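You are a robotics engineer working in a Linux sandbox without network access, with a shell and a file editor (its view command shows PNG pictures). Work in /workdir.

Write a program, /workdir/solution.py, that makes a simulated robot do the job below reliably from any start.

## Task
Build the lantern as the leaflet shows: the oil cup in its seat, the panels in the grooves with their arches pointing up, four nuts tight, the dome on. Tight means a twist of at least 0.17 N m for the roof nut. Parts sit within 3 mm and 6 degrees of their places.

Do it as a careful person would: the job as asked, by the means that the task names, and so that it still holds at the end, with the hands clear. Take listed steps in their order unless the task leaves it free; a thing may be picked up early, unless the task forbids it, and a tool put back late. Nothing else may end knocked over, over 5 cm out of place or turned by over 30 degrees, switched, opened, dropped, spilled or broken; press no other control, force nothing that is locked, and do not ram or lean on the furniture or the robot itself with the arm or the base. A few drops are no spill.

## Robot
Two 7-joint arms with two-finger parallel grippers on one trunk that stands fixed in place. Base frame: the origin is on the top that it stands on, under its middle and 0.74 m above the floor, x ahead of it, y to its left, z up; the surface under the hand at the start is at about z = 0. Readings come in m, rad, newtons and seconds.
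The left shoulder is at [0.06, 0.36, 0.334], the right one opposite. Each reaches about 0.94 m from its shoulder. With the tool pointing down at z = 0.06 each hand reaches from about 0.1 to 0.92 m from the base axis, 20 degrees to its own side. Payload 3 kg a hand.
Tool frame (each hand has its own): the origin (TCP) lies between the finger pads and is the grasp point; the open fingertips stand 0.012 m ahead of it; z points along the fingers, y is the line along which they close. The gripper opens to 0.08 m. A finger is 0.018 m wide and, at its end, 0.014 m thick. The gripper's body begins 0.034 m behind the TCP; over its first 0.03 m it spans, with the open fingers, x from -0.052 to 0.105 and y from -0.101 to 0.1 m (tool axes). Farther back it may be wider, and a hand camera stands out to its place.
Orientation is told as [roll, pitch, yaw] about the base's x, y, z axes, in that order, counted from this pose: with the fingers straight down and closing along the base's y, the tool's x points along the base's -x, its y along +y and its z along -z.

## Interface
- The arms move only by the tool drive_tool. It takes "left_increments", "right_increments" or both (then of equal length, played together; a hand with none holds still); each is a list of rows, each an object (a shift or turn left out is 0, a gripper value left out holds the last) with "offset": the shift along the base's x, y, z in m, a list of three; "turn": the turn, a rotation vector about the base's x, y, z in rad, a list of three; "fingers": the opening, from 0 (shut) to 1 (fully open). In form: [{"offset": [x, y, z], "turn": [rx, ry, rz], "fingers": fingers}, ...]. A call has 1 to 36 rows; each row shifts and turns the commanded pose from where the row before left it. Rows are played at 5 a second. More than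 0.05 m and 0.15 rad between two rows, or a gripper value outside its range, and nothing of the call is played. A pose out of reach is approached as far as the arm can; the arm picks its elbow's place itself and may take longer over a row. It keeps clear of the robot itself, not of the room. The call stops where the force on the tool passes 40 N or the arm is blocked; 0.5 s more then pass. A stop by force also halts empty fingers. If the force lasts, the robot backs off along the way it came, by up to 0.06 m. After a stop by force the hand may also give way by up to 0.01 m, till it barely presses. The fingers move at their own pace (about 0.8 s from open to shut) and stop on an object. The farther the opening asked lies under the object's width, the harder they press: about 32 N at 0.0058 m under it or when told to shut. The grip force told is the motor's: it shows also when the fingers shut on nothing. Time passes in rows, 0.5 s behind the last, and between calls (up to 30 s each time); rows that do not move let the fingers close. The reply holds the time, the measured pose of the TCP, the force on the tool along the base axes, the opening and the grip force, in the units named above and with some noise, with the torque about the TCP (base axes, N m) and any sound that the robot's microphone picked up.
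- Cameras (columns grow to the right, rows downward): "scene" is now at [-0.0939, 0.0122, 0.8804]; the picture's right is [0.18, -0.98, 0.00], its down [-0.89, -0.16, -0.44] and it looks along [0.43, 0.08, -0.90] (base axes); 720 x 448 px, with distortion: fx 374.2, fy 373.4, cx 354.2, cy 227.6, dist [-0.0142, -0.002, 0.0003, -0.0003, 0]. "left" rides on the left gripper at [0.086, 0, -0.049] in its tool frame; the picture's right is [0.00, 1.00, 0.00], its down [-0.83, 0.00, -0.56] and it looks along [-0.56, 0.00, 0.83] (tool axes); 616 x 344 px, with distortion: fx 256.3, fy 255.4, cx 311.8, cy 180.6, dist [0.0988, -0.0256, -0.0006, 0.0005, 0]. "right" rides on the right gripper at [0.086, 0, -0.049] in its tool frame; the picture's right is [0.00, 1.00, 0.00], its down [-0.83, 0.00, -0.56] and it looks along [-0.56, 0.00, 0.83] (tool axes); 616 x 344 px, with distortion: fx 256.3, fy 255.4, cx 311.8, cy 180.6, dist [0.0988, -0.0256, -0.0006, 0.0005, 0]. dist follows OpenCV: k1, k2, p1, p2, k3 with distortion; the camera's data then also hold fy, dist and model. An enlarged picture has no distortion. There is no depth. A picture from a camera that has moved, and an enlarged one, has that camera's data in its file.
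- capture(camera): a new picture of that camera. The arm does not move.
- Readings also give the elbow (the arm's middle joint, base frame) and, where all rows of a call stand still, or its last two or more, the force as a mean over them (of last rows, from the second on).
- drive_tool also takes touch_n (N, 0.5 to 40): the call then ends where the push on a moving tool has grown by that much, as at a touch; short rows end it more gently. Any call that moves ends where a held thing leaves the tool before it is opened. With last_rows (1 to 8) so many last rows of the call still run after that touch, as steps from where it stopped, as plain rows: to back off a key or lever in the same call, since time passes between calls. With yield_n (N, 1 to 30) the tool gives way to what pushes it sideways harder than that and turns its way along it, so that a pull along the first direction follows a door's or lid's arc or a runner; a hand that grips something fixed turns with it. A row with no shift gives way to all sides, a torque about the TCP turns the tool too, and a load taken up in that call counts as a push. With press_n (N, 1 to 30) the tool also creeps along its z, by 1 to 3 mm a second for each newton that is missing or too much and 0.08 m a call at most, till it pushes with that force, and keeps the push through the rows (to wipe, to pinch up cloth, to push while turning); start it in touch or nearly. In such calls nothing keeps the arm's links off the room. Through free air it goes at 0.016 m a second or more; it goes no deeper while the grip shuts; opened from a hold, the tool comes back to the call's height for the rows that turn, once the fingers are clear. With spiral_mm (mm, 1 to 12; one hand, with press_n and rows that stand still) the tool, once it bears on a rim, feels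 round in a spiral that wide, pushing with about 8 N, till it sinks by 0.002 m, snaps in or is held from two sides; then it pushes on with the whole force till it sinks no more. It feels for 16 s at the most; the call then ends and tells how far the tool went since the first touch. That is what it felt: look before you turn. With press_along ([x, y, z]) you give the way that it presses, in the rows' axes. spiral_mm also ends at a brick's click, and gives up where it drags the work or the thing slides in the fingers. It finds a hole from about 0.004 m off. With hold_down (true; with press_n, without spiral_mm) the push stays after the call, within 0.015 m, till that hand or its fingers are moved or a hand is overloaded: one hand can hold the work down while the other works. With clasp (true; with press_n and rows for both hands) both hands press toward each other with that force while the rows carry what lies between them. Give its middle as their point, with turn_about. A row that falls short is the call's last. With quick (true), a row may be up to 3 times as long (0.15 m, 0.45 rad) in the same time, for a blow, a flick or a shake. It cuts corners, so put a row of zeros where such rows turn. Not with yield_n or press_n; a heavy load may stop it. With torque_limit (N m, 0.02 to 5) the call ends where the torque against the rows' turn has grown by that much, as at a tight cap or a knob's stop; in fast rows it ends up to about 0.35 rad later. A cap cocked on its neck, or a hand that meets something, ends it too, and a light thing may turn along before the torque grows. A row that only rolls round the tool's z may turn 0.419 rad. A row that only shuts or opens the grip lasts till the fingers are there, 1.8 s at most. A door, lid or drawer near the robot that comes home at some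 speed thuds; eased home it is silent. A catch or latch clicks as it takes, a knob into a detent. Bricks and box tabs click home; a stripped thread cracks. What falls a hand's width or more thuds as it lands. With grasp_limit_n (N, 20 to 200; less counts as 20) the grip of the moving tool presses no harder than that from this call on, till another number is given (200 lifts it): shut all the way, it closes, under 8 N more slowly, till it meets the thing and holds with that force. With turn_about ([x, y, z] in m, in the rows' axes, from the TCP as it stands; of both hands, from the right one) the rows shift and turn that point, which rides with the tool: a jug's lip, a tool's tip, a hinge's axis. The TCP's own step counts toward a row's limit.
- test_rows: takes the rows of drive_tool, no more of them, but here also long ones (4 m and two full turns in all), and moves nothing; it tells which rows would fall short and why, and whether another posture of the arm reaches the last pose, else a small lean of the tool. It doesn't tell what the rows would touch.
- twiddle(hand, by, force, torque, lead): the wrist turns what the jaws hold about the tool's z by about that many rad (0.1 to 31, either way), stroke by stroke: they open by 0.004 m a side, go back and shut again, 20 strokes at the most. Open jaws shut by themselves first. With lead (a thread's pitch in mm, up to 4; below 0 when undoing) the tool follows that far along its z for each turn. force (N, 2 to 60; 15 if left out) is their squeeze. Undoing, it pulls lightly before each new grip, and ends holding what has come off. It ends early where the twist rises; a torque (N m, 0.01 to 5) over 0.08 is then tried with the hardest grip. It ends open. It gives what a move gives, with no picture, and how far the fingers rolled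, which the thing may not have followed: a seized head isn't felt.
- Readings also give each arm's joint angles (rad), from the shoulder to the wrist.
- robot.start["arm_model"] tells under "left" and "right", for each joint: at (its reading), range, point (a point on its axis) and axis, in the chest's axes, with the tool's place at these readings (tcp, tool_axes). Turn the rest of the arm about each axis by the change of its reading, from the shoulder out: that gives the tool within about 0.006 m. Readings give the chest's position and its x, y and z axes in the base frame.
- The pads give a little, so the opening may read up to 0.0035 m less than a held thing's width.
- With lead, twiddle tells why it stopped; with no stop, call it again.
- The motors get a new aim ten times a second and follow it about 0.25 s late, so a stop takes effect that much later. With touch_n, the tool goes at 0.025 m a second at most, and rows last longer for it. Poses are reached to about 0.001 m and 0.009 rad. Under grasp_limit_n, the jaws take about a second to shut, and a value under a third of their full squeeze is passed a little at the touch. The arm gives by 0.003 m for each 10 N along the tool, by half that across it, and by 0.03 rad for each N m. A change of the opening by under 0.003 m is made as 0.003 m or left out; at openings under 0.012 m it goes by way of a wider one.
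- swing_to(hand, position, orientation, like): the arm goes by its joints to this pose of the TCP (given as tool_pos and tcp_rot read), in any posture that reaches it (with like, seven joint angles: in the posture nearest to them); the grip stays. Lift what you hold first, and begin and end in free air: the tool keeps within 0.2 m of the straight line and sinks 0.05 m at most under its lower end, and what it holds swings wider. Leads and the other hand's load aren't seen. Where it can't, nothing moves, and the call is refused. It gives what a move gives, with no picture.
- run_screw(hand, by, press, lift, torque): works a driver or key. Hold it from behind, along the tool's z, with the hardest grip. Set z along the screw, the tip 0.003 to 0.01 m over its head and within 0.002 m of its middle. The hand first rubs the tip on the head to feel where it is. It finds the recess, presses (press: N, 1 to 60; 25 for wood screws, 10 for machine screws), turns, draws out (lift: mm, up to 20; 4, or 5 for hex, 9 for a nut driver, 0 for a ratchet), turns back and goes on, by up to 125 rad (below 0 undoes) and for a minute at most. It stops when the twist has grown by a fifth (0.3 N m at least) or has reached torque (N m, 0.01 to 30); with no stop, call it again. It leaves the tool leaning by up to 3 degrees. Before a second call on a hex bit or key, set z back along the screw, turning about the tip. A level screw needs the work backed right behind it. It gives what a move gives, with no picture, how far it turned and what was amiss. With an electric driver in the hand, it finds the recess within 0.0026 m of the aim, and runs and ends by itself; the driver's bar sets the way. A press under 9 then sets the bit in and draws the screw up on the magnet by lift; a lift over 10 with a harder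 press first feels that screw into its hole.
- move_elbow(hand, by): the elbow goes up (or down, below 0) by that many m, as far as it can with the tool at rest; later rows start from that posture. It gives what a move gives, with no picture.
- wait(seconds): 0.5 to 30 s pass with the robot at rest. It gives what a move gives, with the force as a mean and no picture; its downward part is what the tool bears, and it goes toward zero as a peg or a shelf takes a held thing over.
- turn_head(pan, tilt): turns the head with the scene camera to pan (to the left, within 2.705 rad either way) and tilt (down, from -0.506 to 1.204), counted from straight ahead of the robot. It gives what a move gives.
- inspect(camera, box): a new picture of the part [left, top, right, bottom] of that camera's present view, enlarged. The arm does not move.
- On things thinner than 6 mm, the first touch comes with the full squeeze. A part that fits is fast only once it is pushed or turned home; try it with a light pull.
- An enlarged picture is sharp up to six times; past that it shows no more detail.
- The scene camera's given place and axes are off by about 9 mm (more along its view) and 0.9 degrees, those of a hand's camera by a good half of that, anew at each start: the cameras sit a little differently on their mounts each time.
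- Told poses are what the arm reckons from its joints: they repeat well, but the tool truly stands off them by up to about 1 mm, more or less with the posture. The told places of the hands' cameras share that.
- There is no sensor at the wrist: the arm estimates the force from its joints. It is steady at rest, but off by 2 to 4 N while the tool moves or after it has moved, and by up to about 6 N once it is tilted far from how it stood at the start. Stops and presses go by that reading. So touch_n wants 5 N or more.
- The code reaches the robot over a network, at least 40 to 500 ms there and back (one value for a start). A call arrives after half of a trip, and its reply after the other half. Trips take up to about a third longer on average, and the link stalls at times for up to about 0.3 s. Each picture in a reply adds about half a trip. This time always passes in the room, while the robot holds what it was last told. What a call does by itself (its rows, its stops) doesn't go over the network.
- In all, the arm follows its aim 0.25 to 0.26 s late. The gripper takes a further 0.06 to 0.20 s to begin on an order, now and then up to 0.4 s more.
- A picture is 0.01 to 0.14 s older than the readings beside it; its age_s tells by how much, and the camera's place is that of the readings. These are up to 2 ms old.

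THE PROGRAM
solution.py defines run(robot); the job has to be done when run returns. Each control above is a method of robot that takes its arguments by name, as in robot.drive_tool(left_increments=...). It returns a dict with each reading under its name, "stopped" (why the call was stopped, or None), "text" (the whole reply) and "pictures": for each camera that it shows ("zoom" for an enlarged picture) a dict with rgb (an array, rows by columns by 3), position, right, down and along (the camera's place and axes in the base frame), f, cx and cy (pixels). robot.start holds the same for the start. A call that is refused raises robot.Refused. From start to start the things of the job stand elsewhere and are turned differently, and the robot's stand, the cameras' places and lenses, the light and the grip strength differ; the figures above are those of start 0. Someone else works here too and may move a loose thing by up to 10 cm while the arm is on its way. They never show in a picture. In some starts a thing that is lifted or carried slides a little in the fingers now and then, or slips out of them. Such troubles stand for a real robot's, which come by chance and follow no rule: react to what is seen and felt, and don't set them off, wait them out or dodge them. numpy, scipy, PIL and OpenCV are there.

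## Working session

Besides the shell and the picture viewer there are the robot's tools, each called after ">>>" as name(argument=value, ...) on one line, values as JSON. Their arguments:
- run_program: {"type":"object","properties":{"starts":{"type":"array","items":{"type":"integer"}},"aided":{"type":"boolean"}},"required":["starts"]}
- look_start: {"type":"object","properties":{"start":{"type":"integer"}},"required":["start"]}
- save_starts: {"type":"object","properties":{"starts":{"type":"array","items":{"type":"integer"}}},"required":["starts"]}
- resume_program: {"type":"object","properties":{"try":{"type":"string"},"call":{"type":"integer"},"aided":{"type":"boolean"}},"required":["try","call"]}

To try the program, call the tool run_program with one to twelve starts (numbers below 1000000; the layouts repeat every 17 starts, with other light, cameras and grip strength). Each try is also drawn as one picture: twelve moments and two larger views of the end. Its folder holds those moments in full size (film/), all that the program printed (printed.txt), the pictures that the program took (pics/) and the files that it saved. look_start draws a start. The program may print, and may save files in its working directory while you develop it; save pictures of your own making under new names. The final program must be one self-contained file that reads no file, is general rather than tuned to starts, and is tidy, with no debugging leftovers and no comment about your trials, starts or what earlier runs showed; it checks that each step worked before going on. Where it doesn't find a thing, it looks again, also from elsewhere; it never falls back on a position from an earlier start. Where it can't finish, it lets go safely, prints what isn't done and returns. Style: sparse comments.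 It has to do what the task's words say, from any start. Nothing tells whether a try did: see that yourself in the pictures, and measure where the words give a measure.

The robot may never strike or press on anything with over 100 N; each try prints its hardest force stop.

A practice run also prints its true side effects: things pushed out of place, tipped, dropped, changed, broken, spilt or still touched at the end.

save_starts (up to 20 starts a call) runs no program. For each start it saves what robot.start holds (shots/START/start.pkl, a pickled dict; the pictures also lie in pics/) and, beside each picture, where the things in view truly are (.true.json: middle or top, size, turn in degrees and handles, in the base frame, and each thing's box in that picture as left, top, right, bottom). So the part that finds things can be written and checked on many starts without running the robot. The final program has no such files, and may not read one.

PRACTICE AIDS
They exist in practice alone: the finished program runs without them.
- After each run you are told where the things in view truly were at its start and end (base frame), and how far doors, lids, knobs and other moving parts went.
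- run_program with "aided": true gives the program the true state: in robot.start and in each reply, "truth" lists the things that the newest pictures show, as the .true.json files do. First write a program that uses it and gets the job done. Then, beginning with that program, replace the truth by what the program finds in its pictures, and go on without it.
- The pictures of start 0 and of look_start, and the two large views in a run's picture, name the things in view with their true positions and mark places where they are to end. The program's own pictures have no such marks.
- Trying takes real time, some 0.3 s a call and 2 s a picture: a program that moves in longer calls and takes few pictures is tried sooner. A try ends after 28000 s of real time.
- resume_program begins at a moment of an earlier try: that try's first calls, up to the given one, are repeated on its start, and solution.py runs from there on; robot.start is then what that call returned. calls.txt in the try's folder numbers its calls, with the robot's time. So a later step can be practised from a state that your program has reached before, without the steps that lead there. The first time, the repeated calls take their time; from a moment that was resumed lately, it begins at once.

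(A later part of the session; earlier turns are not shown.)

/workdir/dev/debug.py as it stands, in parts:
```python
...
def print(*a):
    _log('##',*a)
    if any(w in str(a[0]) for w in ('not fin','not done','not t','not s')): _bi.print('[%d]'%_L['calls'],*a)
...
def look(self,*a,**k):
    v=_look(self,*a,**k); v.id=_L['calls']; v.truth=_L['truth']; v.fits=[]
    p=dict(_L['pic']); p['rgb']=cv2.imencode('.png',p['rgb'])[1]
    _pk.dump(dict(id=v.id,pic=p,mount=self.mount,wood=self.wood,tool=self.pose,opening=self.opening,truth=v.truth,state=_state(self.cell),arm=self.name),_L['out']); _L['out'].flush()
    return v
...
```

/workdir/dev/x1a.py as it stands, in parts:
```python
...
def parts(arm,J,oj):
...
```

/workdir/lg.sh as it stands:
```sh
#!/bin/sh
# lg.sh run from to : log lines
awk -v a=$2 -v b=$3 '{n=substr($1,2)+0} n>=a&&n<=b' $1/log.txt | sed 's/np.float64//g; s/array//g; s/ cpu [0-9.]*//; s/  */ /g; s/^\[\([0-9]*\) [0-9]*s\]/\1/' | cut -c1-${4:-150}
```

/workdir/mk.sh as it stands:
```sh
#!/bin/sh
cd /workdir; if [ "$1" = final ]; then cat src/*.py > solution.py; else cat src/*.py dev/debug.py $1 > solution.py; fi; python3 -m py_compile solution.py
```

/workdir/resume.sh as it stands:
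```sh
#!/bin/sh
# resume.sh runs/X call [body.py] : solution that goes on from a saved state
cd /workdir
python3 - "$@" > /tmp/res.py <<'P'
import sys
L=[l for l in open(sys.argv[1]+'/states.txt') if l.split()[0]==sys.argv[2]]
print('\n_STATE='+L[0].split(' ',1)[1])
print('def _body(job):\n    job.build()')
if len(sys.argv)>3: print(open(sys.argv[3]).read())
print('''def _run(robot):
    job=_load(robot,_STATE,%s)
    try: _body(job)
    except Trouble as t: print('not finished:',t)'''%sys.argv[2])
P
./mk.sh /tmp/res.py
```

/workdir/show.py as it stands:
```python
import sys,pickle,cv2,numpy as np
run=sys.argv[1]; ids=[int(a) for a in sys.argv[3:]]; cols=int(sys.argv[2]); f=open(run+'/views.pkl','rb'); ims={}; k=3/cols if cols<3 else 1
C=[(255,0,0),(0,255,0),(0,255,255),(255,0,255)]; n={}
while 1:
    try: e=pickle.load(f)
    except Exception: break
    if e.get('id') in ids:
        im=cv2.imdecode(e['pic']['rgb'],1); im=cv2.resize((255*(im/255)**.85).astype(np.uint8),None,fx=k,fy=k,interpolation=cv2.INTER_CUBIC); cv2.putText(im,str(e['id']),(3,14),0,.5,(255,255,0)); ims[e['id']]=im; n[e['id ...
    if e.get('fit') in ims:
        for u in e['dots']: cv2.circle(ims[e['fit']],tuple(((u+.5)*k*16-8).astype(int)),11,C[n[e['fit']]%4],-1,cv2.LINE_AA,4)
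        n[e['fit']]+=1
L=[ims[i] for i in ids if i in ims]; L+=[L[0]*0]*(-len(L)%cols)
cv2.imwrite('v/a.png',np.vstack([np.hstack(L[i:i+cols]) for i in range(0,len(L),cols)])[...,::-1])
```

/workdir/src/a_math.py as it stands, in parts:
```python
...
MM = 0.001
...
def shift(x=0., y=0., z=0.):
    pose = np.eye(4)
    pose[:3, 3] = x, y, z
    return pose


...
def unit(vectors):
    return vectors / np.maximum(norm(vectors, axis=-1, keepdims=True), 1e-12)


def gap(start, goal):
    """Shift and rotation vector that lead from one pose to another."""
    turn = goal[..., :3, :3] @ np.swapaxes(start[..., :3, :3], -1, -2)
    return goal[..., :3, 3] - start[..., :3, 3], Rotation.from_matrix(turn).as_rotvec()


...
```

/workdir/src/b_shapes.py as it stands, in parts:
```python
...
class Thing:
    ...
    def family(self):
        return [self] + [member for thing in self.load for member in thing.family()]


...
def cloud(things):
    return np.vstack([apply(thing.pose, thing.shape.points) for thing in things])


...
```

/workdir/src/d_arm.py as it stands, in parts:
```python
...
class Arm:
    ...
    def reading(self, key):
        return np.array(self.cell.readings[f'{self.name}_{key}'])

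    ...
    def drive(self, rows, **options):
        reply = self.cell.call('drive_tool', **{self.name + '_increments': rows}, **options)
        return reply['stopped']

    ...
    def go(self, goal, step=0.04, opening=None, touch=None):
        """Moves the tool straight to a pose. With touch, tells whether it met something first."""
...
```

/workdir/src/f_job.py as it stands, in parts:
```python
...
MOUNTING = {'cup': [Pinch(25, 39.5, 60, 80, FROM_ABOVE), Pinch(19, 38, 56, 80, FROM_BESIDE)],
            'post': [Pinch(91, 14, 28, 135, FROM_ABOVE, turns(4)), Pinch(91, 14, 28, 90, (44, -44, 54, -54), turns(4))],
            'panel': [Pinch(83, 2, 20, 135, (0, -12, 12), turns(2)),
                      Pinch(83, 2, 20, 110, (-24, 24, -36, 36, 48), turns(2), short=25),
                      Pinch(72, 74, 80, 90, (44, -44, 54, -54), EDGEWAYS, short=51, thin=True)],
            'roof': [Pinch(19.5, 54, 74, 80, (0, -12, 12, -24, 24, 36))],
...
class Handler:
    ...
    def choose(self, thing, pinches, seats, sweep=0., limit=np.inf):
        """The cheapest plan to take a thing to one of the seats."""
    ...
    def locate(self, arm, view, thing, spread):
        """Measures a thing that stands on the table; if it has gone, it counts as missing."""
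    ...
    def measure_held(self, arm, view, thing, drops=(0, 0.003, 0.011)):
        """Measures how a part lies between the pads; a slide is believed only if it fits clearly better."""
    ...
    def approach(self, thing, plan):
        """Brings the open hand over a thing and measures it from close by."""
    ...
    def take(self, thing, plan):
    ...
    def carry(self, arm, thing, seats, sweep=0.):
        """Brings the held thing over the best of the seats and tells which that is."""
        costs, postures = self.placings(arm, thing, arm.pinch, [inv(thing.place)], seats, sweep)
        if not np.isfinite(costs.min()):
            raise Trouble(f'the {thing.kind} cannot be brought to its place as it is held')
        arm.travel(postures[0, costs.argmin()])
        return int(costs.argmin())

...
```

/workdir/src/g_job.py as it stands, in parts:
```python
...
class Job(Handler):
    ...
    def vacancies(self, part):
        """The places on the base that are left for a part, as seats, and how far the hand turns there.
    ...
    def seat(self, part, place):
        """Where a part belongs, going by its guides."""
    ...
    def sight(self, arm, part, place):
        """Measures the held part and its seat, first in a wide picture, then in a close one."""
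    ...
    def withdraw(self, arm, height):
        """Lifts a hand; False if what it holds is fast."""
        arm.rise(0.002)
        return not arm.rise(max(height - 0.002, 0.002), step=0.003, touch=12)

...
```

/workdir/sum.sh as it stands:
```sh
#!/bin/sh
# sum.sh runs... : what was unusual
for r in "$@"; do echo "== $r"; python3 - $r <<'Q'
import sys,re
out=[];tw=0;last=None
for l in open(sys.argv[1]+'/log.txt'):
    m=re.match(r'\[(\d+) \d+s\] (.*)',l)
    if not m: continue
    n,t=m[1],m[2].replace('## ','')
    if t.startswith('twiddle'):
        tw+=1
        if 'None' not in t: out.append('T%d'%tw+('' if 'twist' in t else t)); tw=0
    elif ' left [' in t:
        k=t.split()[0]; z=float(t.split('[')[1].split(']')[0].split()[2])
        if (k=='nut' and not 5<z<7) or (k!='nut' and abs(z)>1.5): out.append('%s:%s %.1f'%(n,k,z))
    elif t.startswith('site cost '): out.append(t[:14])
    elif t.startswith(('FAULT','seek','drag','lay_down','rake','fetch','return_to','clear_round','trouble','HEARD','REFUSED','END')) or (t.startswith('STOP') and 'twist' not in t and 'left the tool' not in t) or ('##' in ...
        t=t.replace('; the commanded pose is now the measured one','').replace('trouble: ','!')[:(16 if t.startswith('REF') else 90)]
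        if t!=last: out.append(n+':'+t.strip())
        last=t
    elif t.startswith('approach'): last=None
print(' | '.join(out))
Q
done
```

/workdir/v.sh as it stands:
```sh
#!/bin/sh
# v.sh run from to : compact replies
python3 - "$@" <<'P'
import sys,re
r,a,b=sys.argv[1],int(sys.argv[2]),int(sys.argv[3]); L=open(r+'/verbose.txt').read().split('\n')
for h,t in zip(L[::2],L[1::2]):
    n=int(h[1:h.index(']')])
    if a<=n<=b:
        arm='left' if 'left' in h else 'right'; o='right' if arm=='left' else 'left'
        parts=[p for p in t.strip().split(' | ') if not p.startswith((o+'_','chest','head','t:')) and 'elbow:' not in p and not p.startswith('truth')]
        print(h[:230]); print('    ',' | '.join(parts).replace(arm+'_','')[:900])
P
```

```bash
cd /workdir; ./sum.sh runs/034_start*
```

```text
== runs/034_start0
49:!the nut is not where it was | 52:seek nut | 91:lay_down nut | 110:lay_down nut | 110:fetch nut | 119:!stopped in row 4 (left hand): the held thing left the tool | 124:seek nut | 142:lay_down nut | 368:HEARD swing_to thud | 368:!stopped (right hand): the held thing left the tool | 372:seek panel | 392:lay_down panel | 485:panel 3.9 | 523:!stopped in row 4 (left hand): the held thing left the tool | 526:!the left hand fell short of its goal | 529:seek nut | 566:nut 4.8 | T5 | T5 | T5 | T5 | 771:END cpu 128.17639406
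== runs/034_start1
37:drag | 50:lay_down nut | 222:post 7.7 | 256:post -3.5 | 302:panel 91.2 | 311:panel 91.6 | 320:panel 91.3 | 329:panel 91.3 | 338:panel 91.0 | 347:panel 91.3 | 349:!the panel does not go into its place | 363:panel 91.0 | 372:panel 91.0 | 381:panel 91.1 | 390:panel 91.1 | 399:panel 90.9 | 408:panel 91.2 | 424:panel 91.3 | 433:panel 91.2 | 442:panel 90.5 | 451:panel 90.3 | 460:panel 90.2 | 469:panel 90.9 | 482:panel 90.7 | 491:panel 90.5 | 500:panel 91.1 | 509:panel 90.8 | 518:panel 90.8 | 527:panel 90.8 | 540:seek panel | 557:lay_down panel | 599:panel 41.6 | 608:panel 39.7 | 617:panel 40.4 | 705:panel 67.1 | 714:panel 67.1 | 723:panel 67.5 | 732:panel 67.4 | 741:panel 67.6 | 750:panel 67.7 | 752:!the panel does not go into its place | 766:panel 68.0 | 775:panel 67.9 | 784:panel 67.9 | 793:panel 67.9 | 802:panel 66.8 | 811:panel 67.7 | 827:panel 67.9 | 836:panel 67.7 | 845:panel 66.9 | 854:panel 66.5 | 863:panel 67.0 | 872:panel 66.6 | 888:panel 67.3 | 897:panel 67.3 | 906:panel 67.3 | 915:panel 67.2 | 924:panel 66.7 | 933:panel 67.3 | 947:seek panel | 966:lay_down panel | 977:HEARD drive_tool thud | 977:!stopped in row 2 (right hand): the held thing left the tool | 982:seek panel | 1001:lay_down panel | 1045:panel 39.4 | 1054:panel 39.6 | 1063:panel 40.0 | 1078:!the panel is not seen in its place | 1080:seek panel | 1112:!stopped in row 4 (left hand): the held thing left the tool | 1117:seek panel | 1158:panel 39.4 | 1167:panel 39.9 | 1176:panel 39.6 | 1185:panel 39.9 | 1194:panel 39.9 | 1203:panel 40.1 | 1205:!the panel does not go into its place | 1220:panel 40.8 | 1229:panel 41.0 | 1238:panel 40.3 | 1247:panel 40.4 | 1256:panel 40.7 | 1292:roof 11.8 | 1301:roof 12.0 | 1335:nut 3.0 | T18 | 1423:nut 4.0 | T17 | 1509:nut 3.8 | T27 | 1626:STOP drive_tool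 stopped in row 3 (right hand): it sank and bears again, or is held from tw | 1687:!the right hand fell short of its goal | 1691:return_to nut | 1695:!the base is not where it was | 1705:return_to nut | T34 | 1797:END cpu 254.38526564
== runs/034_start14
22:drag | 36:lay_down nut | 134:REFUSED swing_to | 265:post 11.7 | 274:post 11.3 | 439:nut 4.8 | T6 | T5 | 533:!stopped in row 2 (left hand): the held thing left the tool | 538:seek nut | T5 | 615:!stopped in row 4 (left hand): the held thing left the tool | 620:seek nut | T5 | 717:END cpu 172.991596602
== runs/034_start15
48:!the nut is not where it was | 51:seek nut | 89:lay_down nut | 89:fetch nut | 110:seek nut | 129:lay_down nut | 459:nut 4.9 | T5 | T5 | T5 | T5 | 666:END cpu 99.543167633
== runs/034_start6
40:lay_down nut | 60:lay_down nut | 60:fetch nut | 81:seek nut | 99:lay_down nut | 99:fetch nut | 121:seek nut | 139:lay_down nut | 218:!the nut cannot be made out in the fingers | 229:seek nut | 259:!stopped in row 4 (right hand): the held thing left the tool | 264:seek nut | 329:cup 3.8 | 338:cup 2.6 | 363:post 10.5 | 372:post 10.3 | 381:post 9.0 | 390:post 10.4 | 399:post 10.3 | 408:post 10.2 | 410:!the post does not go into its place | 424:post 10.3 | 433:post 10.1 | 467:post 16.5 | 476:post 16.3 | 485:post 16.5 | 494:post 16.3 | 503:post 16.5 | 512:post 16.3 | 514:!the post does not go into its place | 518:!stopped in row 1 (left hand): the held thing left the tool | 523:seek post | 557:post -1.8 | 570:!the post has its grooves on other sides than was planned for | 593:post 1.7 | 693:panel 92.2 | 702:panel 91.9 | 711:panel 91.9 | 722:panel 4.9 | 773:roof 12.7 | 782:roof 12.4 | 791:roof 12.7 | 800:roof 12.6 | 809:roof 12.6 | 818:roof 12.7 | 820:!the roof does not go into its place | 834:roof 11.9 | 843:roof 11.3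 | 852:roof 11.5 | 861:roof 11.7 | 870:roof 11.8 | 879:roof 11.7 | 895:roof 11.7 | 904:roof 11.7 | 913:roof 11.7 | 922:roof 12.0 | 931:roof 11.7 | 940:roof 11.7 | 956:roof 11.8 | 965:roof 11.6 | 974:roof 12.6 | 983:roof 11.5 | 992:roof 12.1 | 1001:roof 12.2 | 1015:seek roof | 1053:roof 11.8 | 1062:roof 11.8 | 1071:roof 11.7 | 1080:roof 11.8 | 1089:roof 11.5 | 1098:roof 11.9 | 1100:!the roof does not go into its place | 1114:roof 11.6 | 1123:roof 11.9 | 1132:roof 11.7 | 1141:roof 11.6 | 1150:roof 12.3 | 1159:roof 11.0 | 1175:roof 11.2 | 1184:roof 11.9 | 1193:roof 11.8 | 1202:roof 12.2 | 1211:roof 11.7 | 1220:roof 11.8 | 1236:roof 11.7 | 1245:roof 12.1 | 1254:roof 11.9 | 1263:roof 12.8 | 1272:roof 12.0 | 1281:roof 12.7 | 1295:seek roof | 1334:roof 12.0 | 1343:roof 12.4 | 1352:roof 12.6 | 1361:roof 12.3 | 1370:roof 12.4 | 1379:roof 12.5 | 1381:!the roof does not go into its place | 1395:roof 12.7 | 1404:roof 12.7 | 1413:roof 12.7 | 1422:roof 12.6 | 1431:roof 12.7 | 1440:roof 13.0 | 1456:roof 12.2 | 1465:roof 12.6 | 1474:roof 12.7 | 1483:roof 12.8 | 1492:roof 12.9 | 1501:roof 12.7 | 1517:roof 12.8 | 1526:roof 12.8 | 1535:roof 12.7 | 1544:roof 12.7 | 1553:roof 12.9 | 1562:roof 12.5 | 1564:not finished: too many troubles in one step | 1578:not done: a roof is not in its place | 1578:not done: a nut is not tight | 1578:not done: a dome is not in its place | 1578:END cpu 235.778698243
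== runs/034_start8
23:lay_down nut | 44:lay_down nut | 44:fetch nut | 69:seek nut | 88:lay_down nut | 88:fetch nut | 110:seek nut | 131:lay_down nut | 162:!stopped in row 1 (right hand): the held thing left the tool | 167:seek nut | 185:lay_down nut | 216:!the nut cannot be made out in the fingers | 227:seek nut | 245:lay_down nut | 313:!stopped (left hand): the held thing left the tool | 318:seek nut | 337:lay_down nut | 476:post 10.4 | 533:panel 92.2 | 542:panel 91.6 | 551:panel 91.5 | 560:panel 91.4 | 569:panel 91.5 | 578:panel 91.5 | 580:!the panel does not go into its place | 594:panel 92.0 | 603:panel 91.9 | 612:panel 92.3 | 621:panel 91.1 | 630:panel 91.7 | 639:panel 91.6 | 655:panel 91.6 | 664:panel 91.2 | 673:panel 91.3 | 682:panel 91.6 | 691:panel 91.3 | 700:panel 91.4 | 716:panel 91.5 | 725:panel 91.2 | 734:panel 91.4 | 743:panel 91.9 | 752:panel 90.8 | 761:panel 91.2 | 768:!the panel cannot be brought to its place as it is held | 782:not finished: too many troubles in one step | 784:the right hand stays where it is: the panel cannot be brought to its place as it is held | 784:not done: a panel is not in its place | 784:not done: a roof is not in its place | 784:not done: a nut is not tight | 784:not done: a dome is not in its place | 784:END cpu 145.824188415
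```

```bash
cd /workdir; ./lg.sh runs/034_start6 315 445 170
```

```text
321 insert left cup 
322 fit v322 cup* 0.60 mv [ 1.4 -0.8 -0.3] [ 0. -0. -0.] err [ 4. -0.5 -1.2] 0.0 tilt 0.1/0
322 fit v322 cup* 0.54 mv [0. 0. 1.9] [-0. 0. 0.] err [ 2.6 0.3 -2. ] 0.0 tilt 0.1/0
322 fit v322 cup* 0.72 mv [-0.1 -0.9 0. ] [ 0. -0.1 -0. ] err [ 2.5 -0.6 -2. ] 0.0 tilt 0.1/0
322 fit v322 cup* 0.25 mv [ 0. 0. -3.4] [-0. 0. 0.] err [ 2.6 0.3 -15.3] 0.0 tilt 0.1/0
322 fit v322 cup* 0.27 mv [ 0.1 -0.5 -0. ] [ 0. -0. -0.] err [ 2.7 -0.2 -15.3] 0.0 tilt 0.1/0
322 fit v322 base 0.74 mv [ 3.9 -0.1 0. ] [ 0. 0. -0.] err [ 2.5 -0.2 0. ] -0.1 tilt 0.0/0
324 fit v324 cup* 0.69 mv [ 0.7 0.1 -0.1] [ 0. -0. -0.] err [ 3.6 -0.4 -1.7] 0.0 tilt 0.2/0
324 fit v324 cup* 0.74 mv [0. 0. 2.5] [-0. -0. -0.] err [ 2.9 -0.5 -2. ] 0.0 tilt 0.2/0
324 fit v324 cup* 0.75 mv [0. 0.1 0. ] [ 0. -0.1 -0. ] err [ 2.9 -0.4 -2. ] 0.0 tilt 0.2/0
324 fit v324 cup* 0.33 mv [-0. 0. -1.7] [-0. -0. -0.] err [ 2.9 -0.5 -14.3] 0.0 tilt 0.2/0
324 fit v324 cup* 0.34 mv [-0. 0.1 0. ] [ 0. 0. -0.] err [ 2.9 -0.4 -14.3] 0.0 tilt 0.2/0
324 fit v324 base 0.62 mv [ 0.1 -0.5 -0. ] [0. 0. 0.] err [ 2.5 -0.7 0. ] -0.0 tilt 0.0/0
325 fit v325 cup* 0.74 mv [-0.4 0.1 0.1] [ 0. -0.1 -0. ] err [ 2.5 -0.3 -1.9] 0.0 tilt 0.3/0
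325 fit v325 base 0.44 mv [ 3.2 0.8 -0. ] [ 0. 0. -0.1] err [5.7 0.1 0. ] -0.1 tilt 0.0/0
329 ## cup left [ 0.5 -0.4 3.8] [1.5 1. 1.6]
333 fit v333 cup* 0.77 mv [ 0.5 0.1 -0.1] [ 0. -0. -0.] err [ 2.6 -0.6 -1.5] 0.0 tilt 0.2/0
333 fit v333 cup* 0.77 mv [0. 0. 2.7] [-0. -0. -0.] err [ 2. -0.7 -1.7] 0.0 tilt 0.3/0
333 fit v333 cup* 0.77 mv [ 0. 0.1 -0. ] [ 0. -0. -0.] err [ 2. -0.6 -1.7] 0.0 tilt 0.2/0
333 fit v333 cup* 0.33 mv [ 0. 0. -2.9] [-0. -0. -0.] err [ 2. -0.7 -15.3] 0.0 tilt 0.3/0
333 fit v333 cup* 0.33 mv [-0.1 -0.1 0. ] [ 0. -0. -0.] err [ 1.9 -0.8 -15.3] 0.0 tilt 0.2/0
333 fit v333 base 0.68 mv [-3.1 -0.7 0. ] [0. 0. 0.1] err [ 2.6 -0.6 0. ] -0.0 tilt 0.0/0
334 fit v334 cup* 0.75 mv [-0. 0.1 0. ] [ 0. -0.1 -0. ] err [ 2.5 -0.6 -1.5] 0.0 tilt 0.2/0
334 fit v334 base 0.48 mv [ 1.5 -1.1 0. ] [ 0. 0. -0.] err [ 4.1 -1.8 0. ] -0.0 tilt 0.0/0
338 ## cup left [0.1 0.8 2.6] [-0.5 1.7 1. ]
338 release left cup base 
342 fit v342 base 0.52 mv [-1. 2.3 0. ] [0. 0. 0.1] err [3.1 0.6 0. ] 0.0 tilt 0.0/0
342 fit v342 cup 0.65 mv [-0.4 -0.5 -1. ] [0. 0. 0.] err [ 2.8 -0.9 -1. ] 0.0 tilt 0.0/0
342 fit v342 cup 0.55 mv [ 0.2 -0.7 0. ] [0. 0. 0.] err [ 3.4 -1.1 0. ] 0.0 tilt 0.0/0
342 choose ('post', 0.8, 'left', ([-0.92, -0.35, -0.29, 2.68, 0.02, 0.97, -2.56]), 'pinch 0 tilt 12')
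342 approach post 
346 fit v346 post rack 0.80 mv [-4. 2.1 0. ] [ 0. 0. -0.] 
348 fit v348 post 0.74 mv [ 0.1 -0.6 0. ] [-1. -0.3 0.7] err [-0.1 2.1 -0.5] 0.5 tilt 1.0/0
348 take post 
355 insert left post 
356 fit v356 post* 0.65 mv [1.4 0.5 0. ] [ 0.7 -0.3 -0.1] err [2.4 1.7 0.4] -0.0 tilt 0.6/1
356 fit v356 post* 0.28 mv [0. 0. 1.8] [0. 0. 0.] err [ 1.3 1.9 -0.8] 0.1 tilt 0.1/1
356 fit v356 post* 0.68 mv [ 0.9 -0.3 0. ] [ 0.2 0. -0.1] err [ 2.2 1.4 -0.8] -0.0 tilt 0.1/1
356 fit v356 post* 0.15 mv [0. 0. 4.1] [0. 0. 0.] err [ 1.3 1.9 -6.5] 0.1 tilt 0.1/1
356 fit v356 post* 0.46 mv [ 0.7 -0.8 0. ] [-0.1 0.1 -0.1] err [ 2.1 1.2 -6.5] -0.0 tilt 0.3/1
356 fit v356 base 0.78 mv [-1. 1.5 0. ] [ 0. 0. -0.1] err [2.2 2.1 0. ] -0.0 tilt 0.0/0
358 fit v358 post* 0.67 mv [-0.5 -0.7 0. ] [-0.4 0.3 -0. ] err [ 1.8 1. -0.7] -0.2 tilt 0.4/1
358 fit v358 post* 0.68 mv [0. 0. 2.4] [-0. -0. -0.] err [ 1.9 1.3 -1.3] -0.1 tilt 0.2/1
358 fit v358 post* 0.76 mv [-0.8 -1.1 0. ] [-0.6 0.5 -0. ] err [ 1.6 0.8 -1.3] -0.2 tilt 0.6/1
358 fit v358 post* 0.47 mv [0. 0. 3.9] [-0. -0. -0.] err [ 1.9 1.3 -7.8] -0.1 tilt 0.2/1
358 fit v358 post* 0.48 mv [-0.2 -0.2 0. ] [-0.1 0.1 -0. ] err [ 1.9 1.1 -7.8] -0.2 tilt 0.1/1
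358 fit v358 base 0.60 mv [-0.6 0.2 0. ] [0. 0. 0.1] err [1.6 2.3 0. ] 0.0 tilt 0.0/0
359 fit v359 post* 0.72 mv [-0.3 -0.2 0. ] [-0.1 0.1 -0.1] err [ 1.5 0.7 -1.3] -0.2 tilt 0.8/1
359 fit v359 base 0.60 mv [ 1. -0.6 0. ] [0. 0. 0.] err [2.6 1.7 0. ] 0.0 tilt 0.0/0
363 ## post left [ 0.2 -0. 10.5] [0.5 0.5 1.3]
367 fit v367 post* 0.70 mv [ 0.1 -0.3 -0. ] [-0.2 0.1 -0.1] err [ 2.1 1.4 -0.5] -0.3 tilt 0.3/1
367 fit v367 post* 0.70 mv [ 0. -0. 2.7] [0. 0. 0.] err [ 2. 1.5 -0.8] -0.2 tilt 0.2/1
367 fit v367 post* 0.75 mv [ 0.2 -0. 0. ] [ 0.1 -0.1 -0. ] err [ 2.1 1.4 -0.8] -0.3 tilt 0.2/1
367 fit v367 post* 0.49 mv [ 0. -0. 3.6] [0. 0. 0.] err [ 2. 1.5 -7.9] -0.2 tilt 0.2/1
367 fit v367 post* 0.51 mv [-0.1 -0.4 0. ] [-0.1 0.1 -0.1] err [ 2. 1.3 -7.9] -0.3 tilt 0.3/1
367 fit v367 base 0.60 mv [-0.9 0.6 -0. ] [ 0. 0. -0.] err [1.7 2.2 0. ] 0.0 tilt 0.0/0
368 fit v368 post* 0.67 mv [0.3 0.4 0. ] [ 0.2 -0.2 -0.1] err [ 2.2 1.6 -0.5] -0.4 tilt 0.1/1
368 fit v368 base 0.60 mv [ 0.9 -0.5 0. ] [0. 0. 0.] err [2.5 1.7 0. ] 0.1 tilt 0.0/0
372 ## post left [ 0.3 0.9 10.3] [-0.4 -0.1 1.5]
376 fit v376 post* 0.74 mv [ 0.1 -0.2 -0. ] [-0.1 0.1 -0.1] err [ 2. 1.3 -0.3] -0.2 tilt 0.4/1
376 fit v376 post* 0.64 mv [0. 0. 2.9] [0. 0. 0.] err [ 1.8 1.5 -0.4] -0.2 tilt 0.3/1
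376 fit v376 post* 0.75 mv [ 0.2 -0.2 0. ] [-0. 0.1 -0.1] err [ 2. 1.3 -0.4] -0.2 tilt 0.4/1
376 fit v376 post* 0.42 mv [0. 0. 1.3] [0. 0. 0.] err [ 1.8 1.5 -10. ] -0.2 tilt 0.3/1
376 fit v376 post* 0.49 mv [-0.1 -0.4 0. ] [-0.1 0.2 -0.1] err [ 1.9 1.2 -10. ] -0.3 tilt 0.5/1
376 fit v376 base 0.61 mv [-1. 0.7 -0. ] [ 0. 0. -0.] err [1.6 2.4 0. ] 0.0 tilt 0.0/0
377 fit v377 post* 0.65 mv [-0.1 0.2 0. ] [ 0.1 -0. -0.1] err [ 2. 1.4 -0.3] -0.3 tilt 0.4/1
377 fit v377 base 0.59 mv [ 1. -0.6 0. ] [ 0. 0. -0.] err [2.5 1.8 0. ] 0.0 tilt 0.0/0
381 ## post left [0.2 0.1 9. ] [ 0.3 -0.5 -1.4]
385 fit v385 post* 0.70 mv [-0.2 -0.2 -0. ] [-0.3 0.1 -0. ] err [ 1.4 1.3 -1. ] 0.0 tilt 0.4/1
385 fit v385 post* 0.71 mv [-0. 0. 2.7] [-0. -0. -0.] err [ 1.5 1.2 -1.3] 0.1 tilt 0.1/1
385 fit v385 post* 0.74 mv [-0. 0. 0.] [-0. -0.1 -0. ] err [ 1.4 1.3 -1.3] 0.0 tilt 0.2/1
385 fit v385 post* 0.47 mv [0. 0. 3.7] [-0. -0. -0.] err [ 1.5 1.2 -8.4] 0.1 tilt 0.1/1
385 fit v385 post* 0.50 mv [-0.3 -0.4 0. ] [-0.2 0.1 -0.1] err [ 1.3 1.1 -8.4] -0.0 tilt 0.4/1
385 fit v385 base 0.61 mv [-1.1 0.6 0. ] [ 0. 0. -0.] err [1.5 2.5 0. ] 0.0 tilt 0.0/0
386 fit v386 post* 0.67 mv [0.3 0.5 0. ] [ 0.3 -0.2 -0.1] err [ 1.5 1.5 -1. ] -0.1 tilt 0.2/1
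386 fit v386 base 0.61 mv [ 1. -0.6 0. ] [0. 0. 0.] err [2.5 1.9 0. ] 0.0 tilt 0.0/0
390 ## post left [ 0.4 -0. 10.4] [0. 0.6 1.4]
394 fit v394 post* 0.76 mv [-0.2 -0.1 -0. ] [-0.1 0.1 -0. ] err [ 1.6 1.7 -1.3] -0.3 tilt 0.2/1
394 fit v394 post* 0.76 mv [-0. -0. 2.9] [-0. -0. 0.] err [ 1.6 1.7 -1.4] -0.3 tilt 0.1/1
394 fit v394 post* 0.77 mv [-0.1 -0. 0. ] [-0. 0.1 -0. ] err [ 1.6 1.6 -1.4] -0.3 tilt 0.1/1
394 fit v394 post* 0.50 mv [-0. -0. -0.] [-0. -0. 0.] err [ 1.6 1.7 -12.3] -0.3 tilt 0.1/1
394 fit v394 post* 0.51 mv [-0.4 -0.4 0. ] [-0.2 0.2 -0. ] err [ 1.5 1.5 -12.3] -0.3 tilt 0.3/1
394 fit v394 base 0.60 mv [-1.1 0.4 -0. ] [ 0. 0. -0.] err [1.4 2.3 0. ] 0.0 tilt 0.0/0
395 fit v395 post* 0.69 mv [-0. 0.1 0. ] [ 0.1 -0. -0.1] err [ 1.6 1.7 -0.3] -0.4 tilt 0.1/1
395 fit v395 base 0.60 mv [ 0.9 -0.6 0. ] [0. 0. 0.] err [2.3 1.7 0. ] 0.0 tilt 0.0/0
399 ## post left [ 0.6 -0.7 10.3] [ 0. -0.2 1.2]
403 fit v403 post* 0.73 mv [-0.3 -0.6 -0. ] [-0.4 0.2 -0. ] err [ 1.5 2. -0.7] -0.4 tilt 0.6/1
403 fit v403 post* 0.72 mv [0. 0. 2.8] [0. 0. 0.] err [ 1.6 2.1 -0.9] -0.3 tilt 0.1/1
403 fit v403 post* 0.75 mv [-0.2 -0.4 0. ] [-0.3 0.1 -0. ] err [ 1.5 2. -0.9] -0.4 tilt 0.3/1
403 fit v403 post* 0.48 mv [0. 0. 1.] [0. 0. 0.] err [ 1.6 2.1 -10.7] -0.3 tilt 0.1/1
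403 fit v403 post* 0.49 mv [-0.1 -0.2 0. ] [-0.1 0. -0.1] err [ 1.5 2. -10.7] -0.4 tilt 0.2/1
403 fit v403 base 0.61 mv [-0.9 1. 0. ] [ 0. 0. -0.] err [1.4 2.7 0. ] 0.0 tilt 0.0/0
404 fit v404 post* 0.65 mv [0.2 0.4 0. ] [ 0.3 -0.1 -0.1] err [ 1.6 2.1 -0.7] -0.4 tilt 0.3/1
404 fit v404 base 0.61 mv [ 1.1 -0.6 0. ] [0. 0. 0.] err [2.5 2.1 0. ] 0.0 tilt 0.0/0
408 ## post left [ 0.3 0.1 10.2] [0.6 0. 2.4]
410 ## trouble: the post does not go into its place
410 recover post
416 insert left post 
417 fit v417 post* 0.63 mv [-0.2 0.3 -0. ] [ 0. -0. 0.] err [ 2.1 2. -0.6] -1.0 tilt 0.2/1
417 fit v417 post* 0.56 mv [-0. -0. 2.7] [ 0. 0. -0.] err [ 2.3 1.8 -0.8] -1.1 tilt 0.3/1
417 fit v417 post* 0.67 mv [-0.2 0.3 0. ] [ 0.1 -0. 0. ] err [ 2.1 2. -0.8] -1.0 tilt 0.2/1
417 fit v417 post* 0.39 mv [-0. -0. 4.] [ 0. 0. -0.] err [ 2.3 1.8 -7.6] -1.1 tilt 0.3/1
417 fit v417 post* 0.47 mv [-0.5 0. 0. ] [-0.1 0.1 0. ] err [ 2. 1.9 -7.6] -1.0 tilt 0.4/1
417 fit v417 base 0.79 mv [-0.9 0.1 0. ] [ 0. 0. -0.2] err [1.6 2.2 0. ] -0.1 tilt 0.0/0
419 fit v419 post* 0.73 mv [ 0.5 -0.6 0. ] [-0.1 0. -0.1] err [ 2.5 1.8 -0.5] -1.1 tilt 0.2/2
419 fit v419 post* 0.33 mv [0. 0. 3.1] [ 0. -0. 0.] err [ 2. 2.4 -0.5] -1.0 tilt 0.2/2
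419 fit v419 post* 0.74 mv [ 0.4 -0.7 0. ] [-0.2 0.1 -0.1] err [ 2.5 1.8 -0.4] -1.1 tilt 0.2/2
419 fit v419 post* 0.18 mv [ 0. -0. 0.2] [ 0. -0. 0.] err [ 2. 2.4 -11.4] -1.0 tilt 0.2/2
419 fit v419 post* 0.49 mv [ 0.3 -0.8 0. ] [-0.2 0.1 -0.1] err [ 2.5 1.8 -11.4] -1.1 tilt 0.2/2
419 fit v419 base 0.60 mv [-0. 0.2 0. ] [0. 0. 0.2] err [1.5 2.4 0. ] 0.0 tilt 0.0/0
420 fit v420 post* 0.70 mv [-0.2 -0.2 0. ] [-0.1 0.1 -0.1] err [ 2.4 1.7 -0.5] -1.3 tilt 0.2/2
420 fit v420 base 0.59 mv [ 1.1 -0.7 -0. ] [ 0. 0. -0.] err [2.6 1.7 0. ] 0.0 tilt 0.0/0
424 ## post left [-0.2 -0.1 10.3] [0.6 0.1 2.2]
428 fit v428 post* 0.73 mv [-0.3 0.1 0. ] [ 0. 0.1 -0. ] err [ 1.4 1.6 -0.7] -1.2 tilt 0.2/2
428 fit v428 post* 0.68 mv [-0. -0. 3.1] [-0. 0. -0.] err [ 1.6 1.6 -0.7] -1.1 tilt 0.1/2
428 fit v428 post* 0.73 mv [-0.3 0. 0. ] [-0. 0.1 -0. ] err [ 1.4 1.6 -0.7] -1.1 tilt 0.2/2
428 fit v428 post* 0.41 mv [-0. -0. -1.] [-0. 0. -0.] err [ 1.6 1.6 -12.8] -1.1 tilt 0.1/2
428 fit v428 post* 0.46 mv [-0.2 0.2 0. ] [ 0.1 0.1 -0. ] err [ 1.4 1.7 -12.8] -1.1 tilt 0.2/2
428 fit v428 base 0.60 mv [-1.3 0.4 -0. ] [0. 0. 0.] err [1.3 2.1 0. ] 0.0 tilt 0.0/0
429 fit v429 post* 0.68 mv [-0.1 -0.1 0. ] [-0.1 0. -0.1] err [ 1.3 1.6 -0.7] -1.3 tilt 0.1/2
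429 fit v429 base 0.60 mv [ 0.9 -0.5 0. ] [0. 0. 0.] err [2.3 1.6 0. ] 0.0 tilt 0.0/0
433 ## post left [ 0.3 0.1 10.1] [ 0.8 -0.4 2.3]
437 fit v437 post* 0.78 mv [0.4 0.4 0. ] [ 0.3 -0.2 -0. ] err [ 1.3 1.4 -1.1] -1.8 tilt 0.4/2
437 fit v437 post* 0.75 mv [0. 0. 3.] [-0. 0. 0.] err [ 1.2 1.2 -1.1] -1.7 tilt 0.4/2
437 fit v437 post* 0.78 mv [0.4 0.4 0. ] [ 0.3 -0.2 -0. ] err [ 1.3 1.4 -1.1] -1.8 tilt 0.4/2
437 fit v437 post* 0.50 mv [ 0. -0. 1.6] [-0. 0. 0.] err [ 1.2 1.2 -10.5] -1.7 tilt 0.4/2
437 fit v437 post* 0.51 mv [-0.2 -0.5 0. ] [-0.3 0.1 -0.1] err [ 1.1 0.9 -10.5] -1.8 tilt 0.6/2
437 fit v437 base 0.61 mv [-0.7 0.6 0. ] [ 0. 0. -0.] err [1.6 2.2 0. ] -0.0 tilt 0.0/0
438 fit v438 post* 0.70 mv [-0. -0. 0.] [-0. 0. -0.1] err [ 1.3 1.4 -1.1] -1.8 tilt 0.4/2
438 fit v438 base 0.60 mv [ 0.7 -0.5 0. ] [0. 0. 0.] err [2.4 1.7 0. ] -0.0 tilt 0.0/0
442 ## post left [ 0.1 0.6 -0.5] [0.7 0. 2.4]
442 release left post base 
```

```bash
cd /workdir; python3 show.py runs/034_start6 2 367 368 404 438; ./v.sh runs/034_start6 369 373 | cut -c1-420
```

```text
[369] drive_tool {'left_increments': '1 rows sum [-0.77 -0.07 -3.99] [-0.12 -0.03  0.45] []'} 
     tool_pos: [0.4552, 0.3801, 0.1129] | tcp_rot: [0.009, -0.211, -2.14] | contact_force: [0.9, -0.5, 0.2] | wrist_torque: [0.0, 0.06, -0.1] | opening: 0.014 | grasp_force: 42.5 | joint angles: [-0.339, 0.063, 0.253, 2.651, 0.293, 0.572, -2.484] | left joints allow a turn about the tool's z of: [1.047, -4.538]
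[370] drive_tool {'left_increments': '1 rows sum [ 0.93 -0.67 -3.39] [ 0.34  0.28 -0.06] []'} 
     tool_pos: [0.4566, 0.3785, 0.1093] | tcp_rot: [0.002, -0.207, -2.138] | contact_force: [0.4, 0.3, 0.7] | wrist_torque: [0.01, -0.07, -0.07] | opening: 0.014 | grasp_force: 42.4 | joint angles: [-0.333, 0.077, 0.253, 2.648, 0.278, 0.562, -2.464] | left joints allow a turn about the tool's z of: [1.222, -4.538]
[371] drive_tool {'left_increments': '1 rows sum [-0.47  0.93 -2.79] [-0.06  0.07 -0.09] []'} 
     tool_pos: [0.4553, 0.3798, 0.1063] | tcp_rot: [0.0, -0.207, -2.138] | contact_force: [0.1, 0.6, 0.6] | wrist_torque: [0.06, -0.09, -0.1] | opening: 0.014 | grasp_force: 42.3 | joint angles: [-0.335, 0.084, 0.251, 2.649, 0.278, 0.555, -2.468] | left joints allow a turn about the tool's z of: [1.222, -4.538]
[372] drive_tool {'left_increments': '9 rows sum [  0.83  -0.37 -16.79] [-0.12 -0.03 -0.07] []', 'touch_n': 6} 
     tool_pos: [0.4564, 0.3803, 0.1038] | tcp_rot: [0.002, -0.207, -2.138] | contact_force: [-0.4, -0.1, 1.5] | wrist_torque: [0.21, -0.05, -0.06] | opening: 0.014 | grasp_force: 42.2 | joint angles: [-0.335, 0.094, 0.25, 2.646, 0.274, 0.546, -2.468] | left joints allow a turn about the tool's z of: [1.222, -4.538] | stopped in row 4 (left hand): the force on the tool changed by as much as was asked; the commanded po
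[373] drive_tool {'left_increments': '1 rows sum [0. 0. 2.] [0. 0. 0.] []'} 
     tool_pos: [0.4562, 0.3802, 0.1057] | tcp_rot: [0.002, -0.207, -2.138] | contact_force: [-0.2, -0.4, -1.5] | wrist_torque: [0.12, -0.06, -0.13] | opening: 0.014 | grasp_force: 42.0 | joint angles: [-0.335, 0.087, 0.25, 2.648, 0.276, 0.553, -2.468] | left joints allow a turn about the tool's z of: [1.222, -4.538]
```

View /workdir/v/a.png

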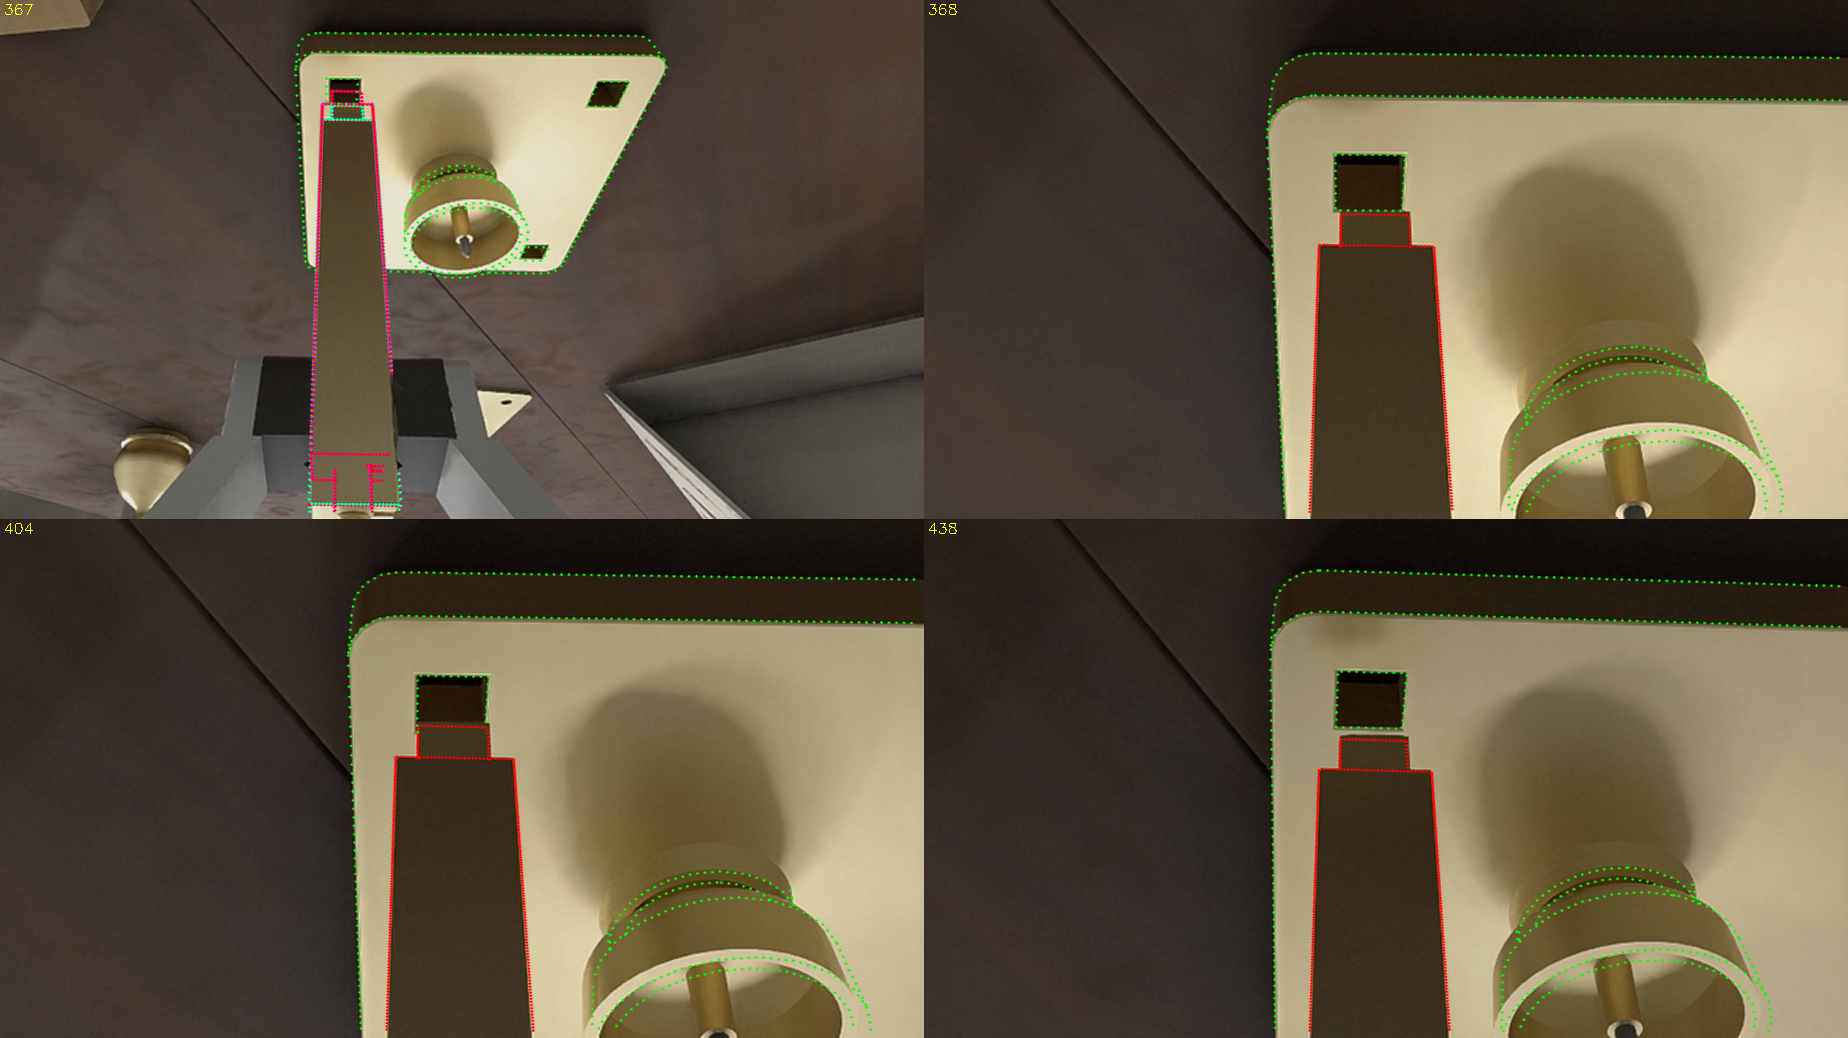

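```bash
cd /workdir; cut -d' ' -f1 runs/034_start6/states.txt | tr '\n' ' '; cat > /tmp/b.py <<'E'
def _body(job):
    part=job.parts[1]
    places,seats,sweep=job.vacancies(part)
    plan=job.choose(part,MOUNTING['post'],seats,sweep)
    job.approach(part,plan); job.take(part,plan)
    arm=plan.arm; place=places[job.carry(arm,part,seats,sweep)]
    view = arm.look(cloud(job.base.family() + [part]))
    job.measure_held(arm, view, part); job.locate(arm, view, job.base, 0.012)
    for off in [(0,0),(2,0),(-2,0),(0,2),(0,-2),(2,2),(-3,0),(3,0),(0,3)]:
        def aim(h):
            goal=job.seat(part,place)@inv(part.place)
            return shift(*(off[0]*MM*unit(goal[:2,0])+off[1]*MM*unit(goal[:2,1])),h)@goal
        arm.go(aim(0.023),step=0.03); job.sight(arm,part,place)
        for h in (0.019,0.016,0.013): arm.go(aim(h))
        arm.go(aim(-0.004),step=0.002,touch=6)
        a=gap(aim(0),arm.pose)[0]/MM; t0=job.cell.readings['t']; s=None
        if a[2]>4:
            s=arm.drive([{}]*3,press_n=8,press_along=[0,0,-1],spiral_mm=4)
        print('not t',off,a.round(1),(gap(aim(0),arm.pose)[0]/MM).round(1),round(job.cell.readings['t']-t0,1),s and s[:150],arm.reading('contact_force'),arm.reading('wrist_torque'))
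        job.withdraw(arm,0.023-gap(aim(0),arm.pose)[0][2])
E
./resume.sh runs/034_start6 342 /tmp/b.py
```

```text
40 40 40 60 78 99 118 139 160 160 181 202 218 248 248 259 284 305 342 410 415 446 514 518 539 561 565 570 573 597 623 649 674 726 752 820 825 881 886 942 947 1003 1033 1100 1105 1161 1166 1222 1227 1283 1314 1381 1386 1442 1447 1503 1508 
```

>>> resume_program(try="034_start6", call=342, aided=true)

```text
start 6: the program ran to its end; ended at 779 s after 103 calls; force stops 0; side effects: jl post0 is still touched; picture: runs/035_start6/film.png
truly, at the start (base frame, m): lantern base middle [0.467, 0.321, 0.009], turned 147.0 degrees; oil cup middle [0.407, -0.131, 0.013], turned 87.0 degrees; lantern roof middle [0.351, 0.092, 0.009], turned -42.0 degrees; pierced panel middle [0.317, 0.542, 0.052], turned -117.0 degrees; pierced panel middle [0.353, 0.524, 0.052], turned -117.0 degrees; pierced panel middle [0.388, 0.506, 0.052], turned -117.0 degrees; grooved post middle [0.233, 0.533, 0.064], turned -78.0 degrees; pierced panel middle [0.424, 0.488, 0.052], turned -117.0 degrees; lantern dome middle [0.147, 0.161, 0.039], turned -93.0 degrees; roof nut middle [0.31, 0.256, 0.012], turned -145.0 degrees; roof nut middle [0.524, 0.147, 0.012], turned 39.0 degrees; roof nut middle [0.168, 0.273, 0.012], turned 17.0 degrees; roof nut middle [0.201, 0.09, 0.012], turned 125.0 degrees; lantern leaflet middle [0.573, -0.124, 0.133], turned -88.0 degrees; panel rack middle [0.369, 0.516, 0.011], turned -117.0 degrees
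truly, at the end (base frame, m): lantern base middle [0.469, 0.32, 0.009], turned 148.0 degrees; oil cup middle [0.469, 0.321, 0.026], turned -79.0 degrees; lantern roof middle [0.351, 0.092, 0.009], turned -42.0 degrees; grooved post middle [0.456, 0.377, 0.083], turned -121.0 degrees; pierced panel middle [0.317, 0.542, 0.052], turned -117.0 degrees; grooved post middle [0.211, 0.635, 0.064], turned -78.0 degrees; pierced panel middle [0.353, 0.524, 0.052], turned -117.0 degrees; grooved post middle [0.222, 0.584, 0.064], turned -78.0 degrees; pierced panel middle [0.388, 0.506, 0.052], turned -117.0 degrees; grooved post middle [0.233, 0.533, 0.064], turned -78.0 degrees; pierced panel middle [0.424, 0.488, 0.052], turned -117.0 degrees; lantern dome middle [0.147, 0.161, 0.039], turned -93.0 degrees; roof nut middle [0.26, 0.02, 0.017], turned 115.0 degrees; roof nut middle [0.301, -0.163, 0.017], turned -90.0 degrees; roof nut middle [0.219, -0.039, 0.017], turned 92.0 degrees; roof nut middle [0.302, -0.062, 0.017], turned -62.0 degrees
[364] not t (0, 0) [-0.4 -0.8  7.6] [ 0.9 -0.1 -2.6] 18.0 None [-3.1 -2.1  6.3] [-0.25  0.23  0.05]
[374] not t (2, 0) [0.1 0.3 8.4] [-2.3 -3.5 -2.1] 10.7 stopped in row 3 (left hand): it sank and bears again, or is held from two sides; the commanded pose is now the measured one [0.3 1.1 0.6] [-0.24  0.21  0.03]
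[383] not t (-2, 0) [ 0.4  0.4 -2.4] [ 0.4  0.4 -2.4] 0.0 None [-0.3 -1.2  2.9] [ 0.03  0.06 -0.11]
[393] not t (0, 2) [0.4 0.3 8.6] [-0.4 -2.9 -2.3] 7.1 stopped in row 3 (left hand): it sank and bears again, or is held from two sides; the commanded pose is now the measured one [-1.  -0.2  2.8] [0.16 0.05 0.01]
[403] not t (0, -2) [0.1 0.  8.5] [-0.4 -3.3 -2.4] 6.6 stopped in row 3 (left hand): it sank and bears again, or is held from two sides; the commanded pose is now the measured one [2.2 0.3 0.8] [-0.08  0.25 -0.04]
[413] not t (2, 2) [ 0.3  0.  10.1] [-4. -1. -1.] 7.5 stopped in row 3 (left hand): it sank and bears again, or is held from two sides; the commanded pose is now the measured one [0.8 0.  0.2] [-0.03  0.04  0.07]
[423] not t (-3, 0) [ 0.1  0.1 10. ] [ 1.7  1.2 -0.8] 4.0 stopped in row 3 (left hand): it sank and bears again, or is held from two sides; the commanded pose is now the measured one [ 1.3 -0.6  1. ] [-0.01  0.17  0.05]
[433] not t (3, 0) [ 0.4  0.4 10. ] [-2.  -2.6 -1. ] 11.4 stopped in row 3 (left hand): it sank and bears again, or is held from two sides; the commanded pose is now the measured one [-0.5  0.7  1.5] [ 0.01 -0.01  0.16]
[443] not t (0, 3) [ 0.6 -0.2 10. ] [-2.3  1.4 -0.9] 7.7 stopped in row 3 (left hand): it sank and bears again, or is held from two sides; the commanded pose is now the measured one [0.8 0.9 0.8] [-0.12  0.03 -0.1 ]
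```

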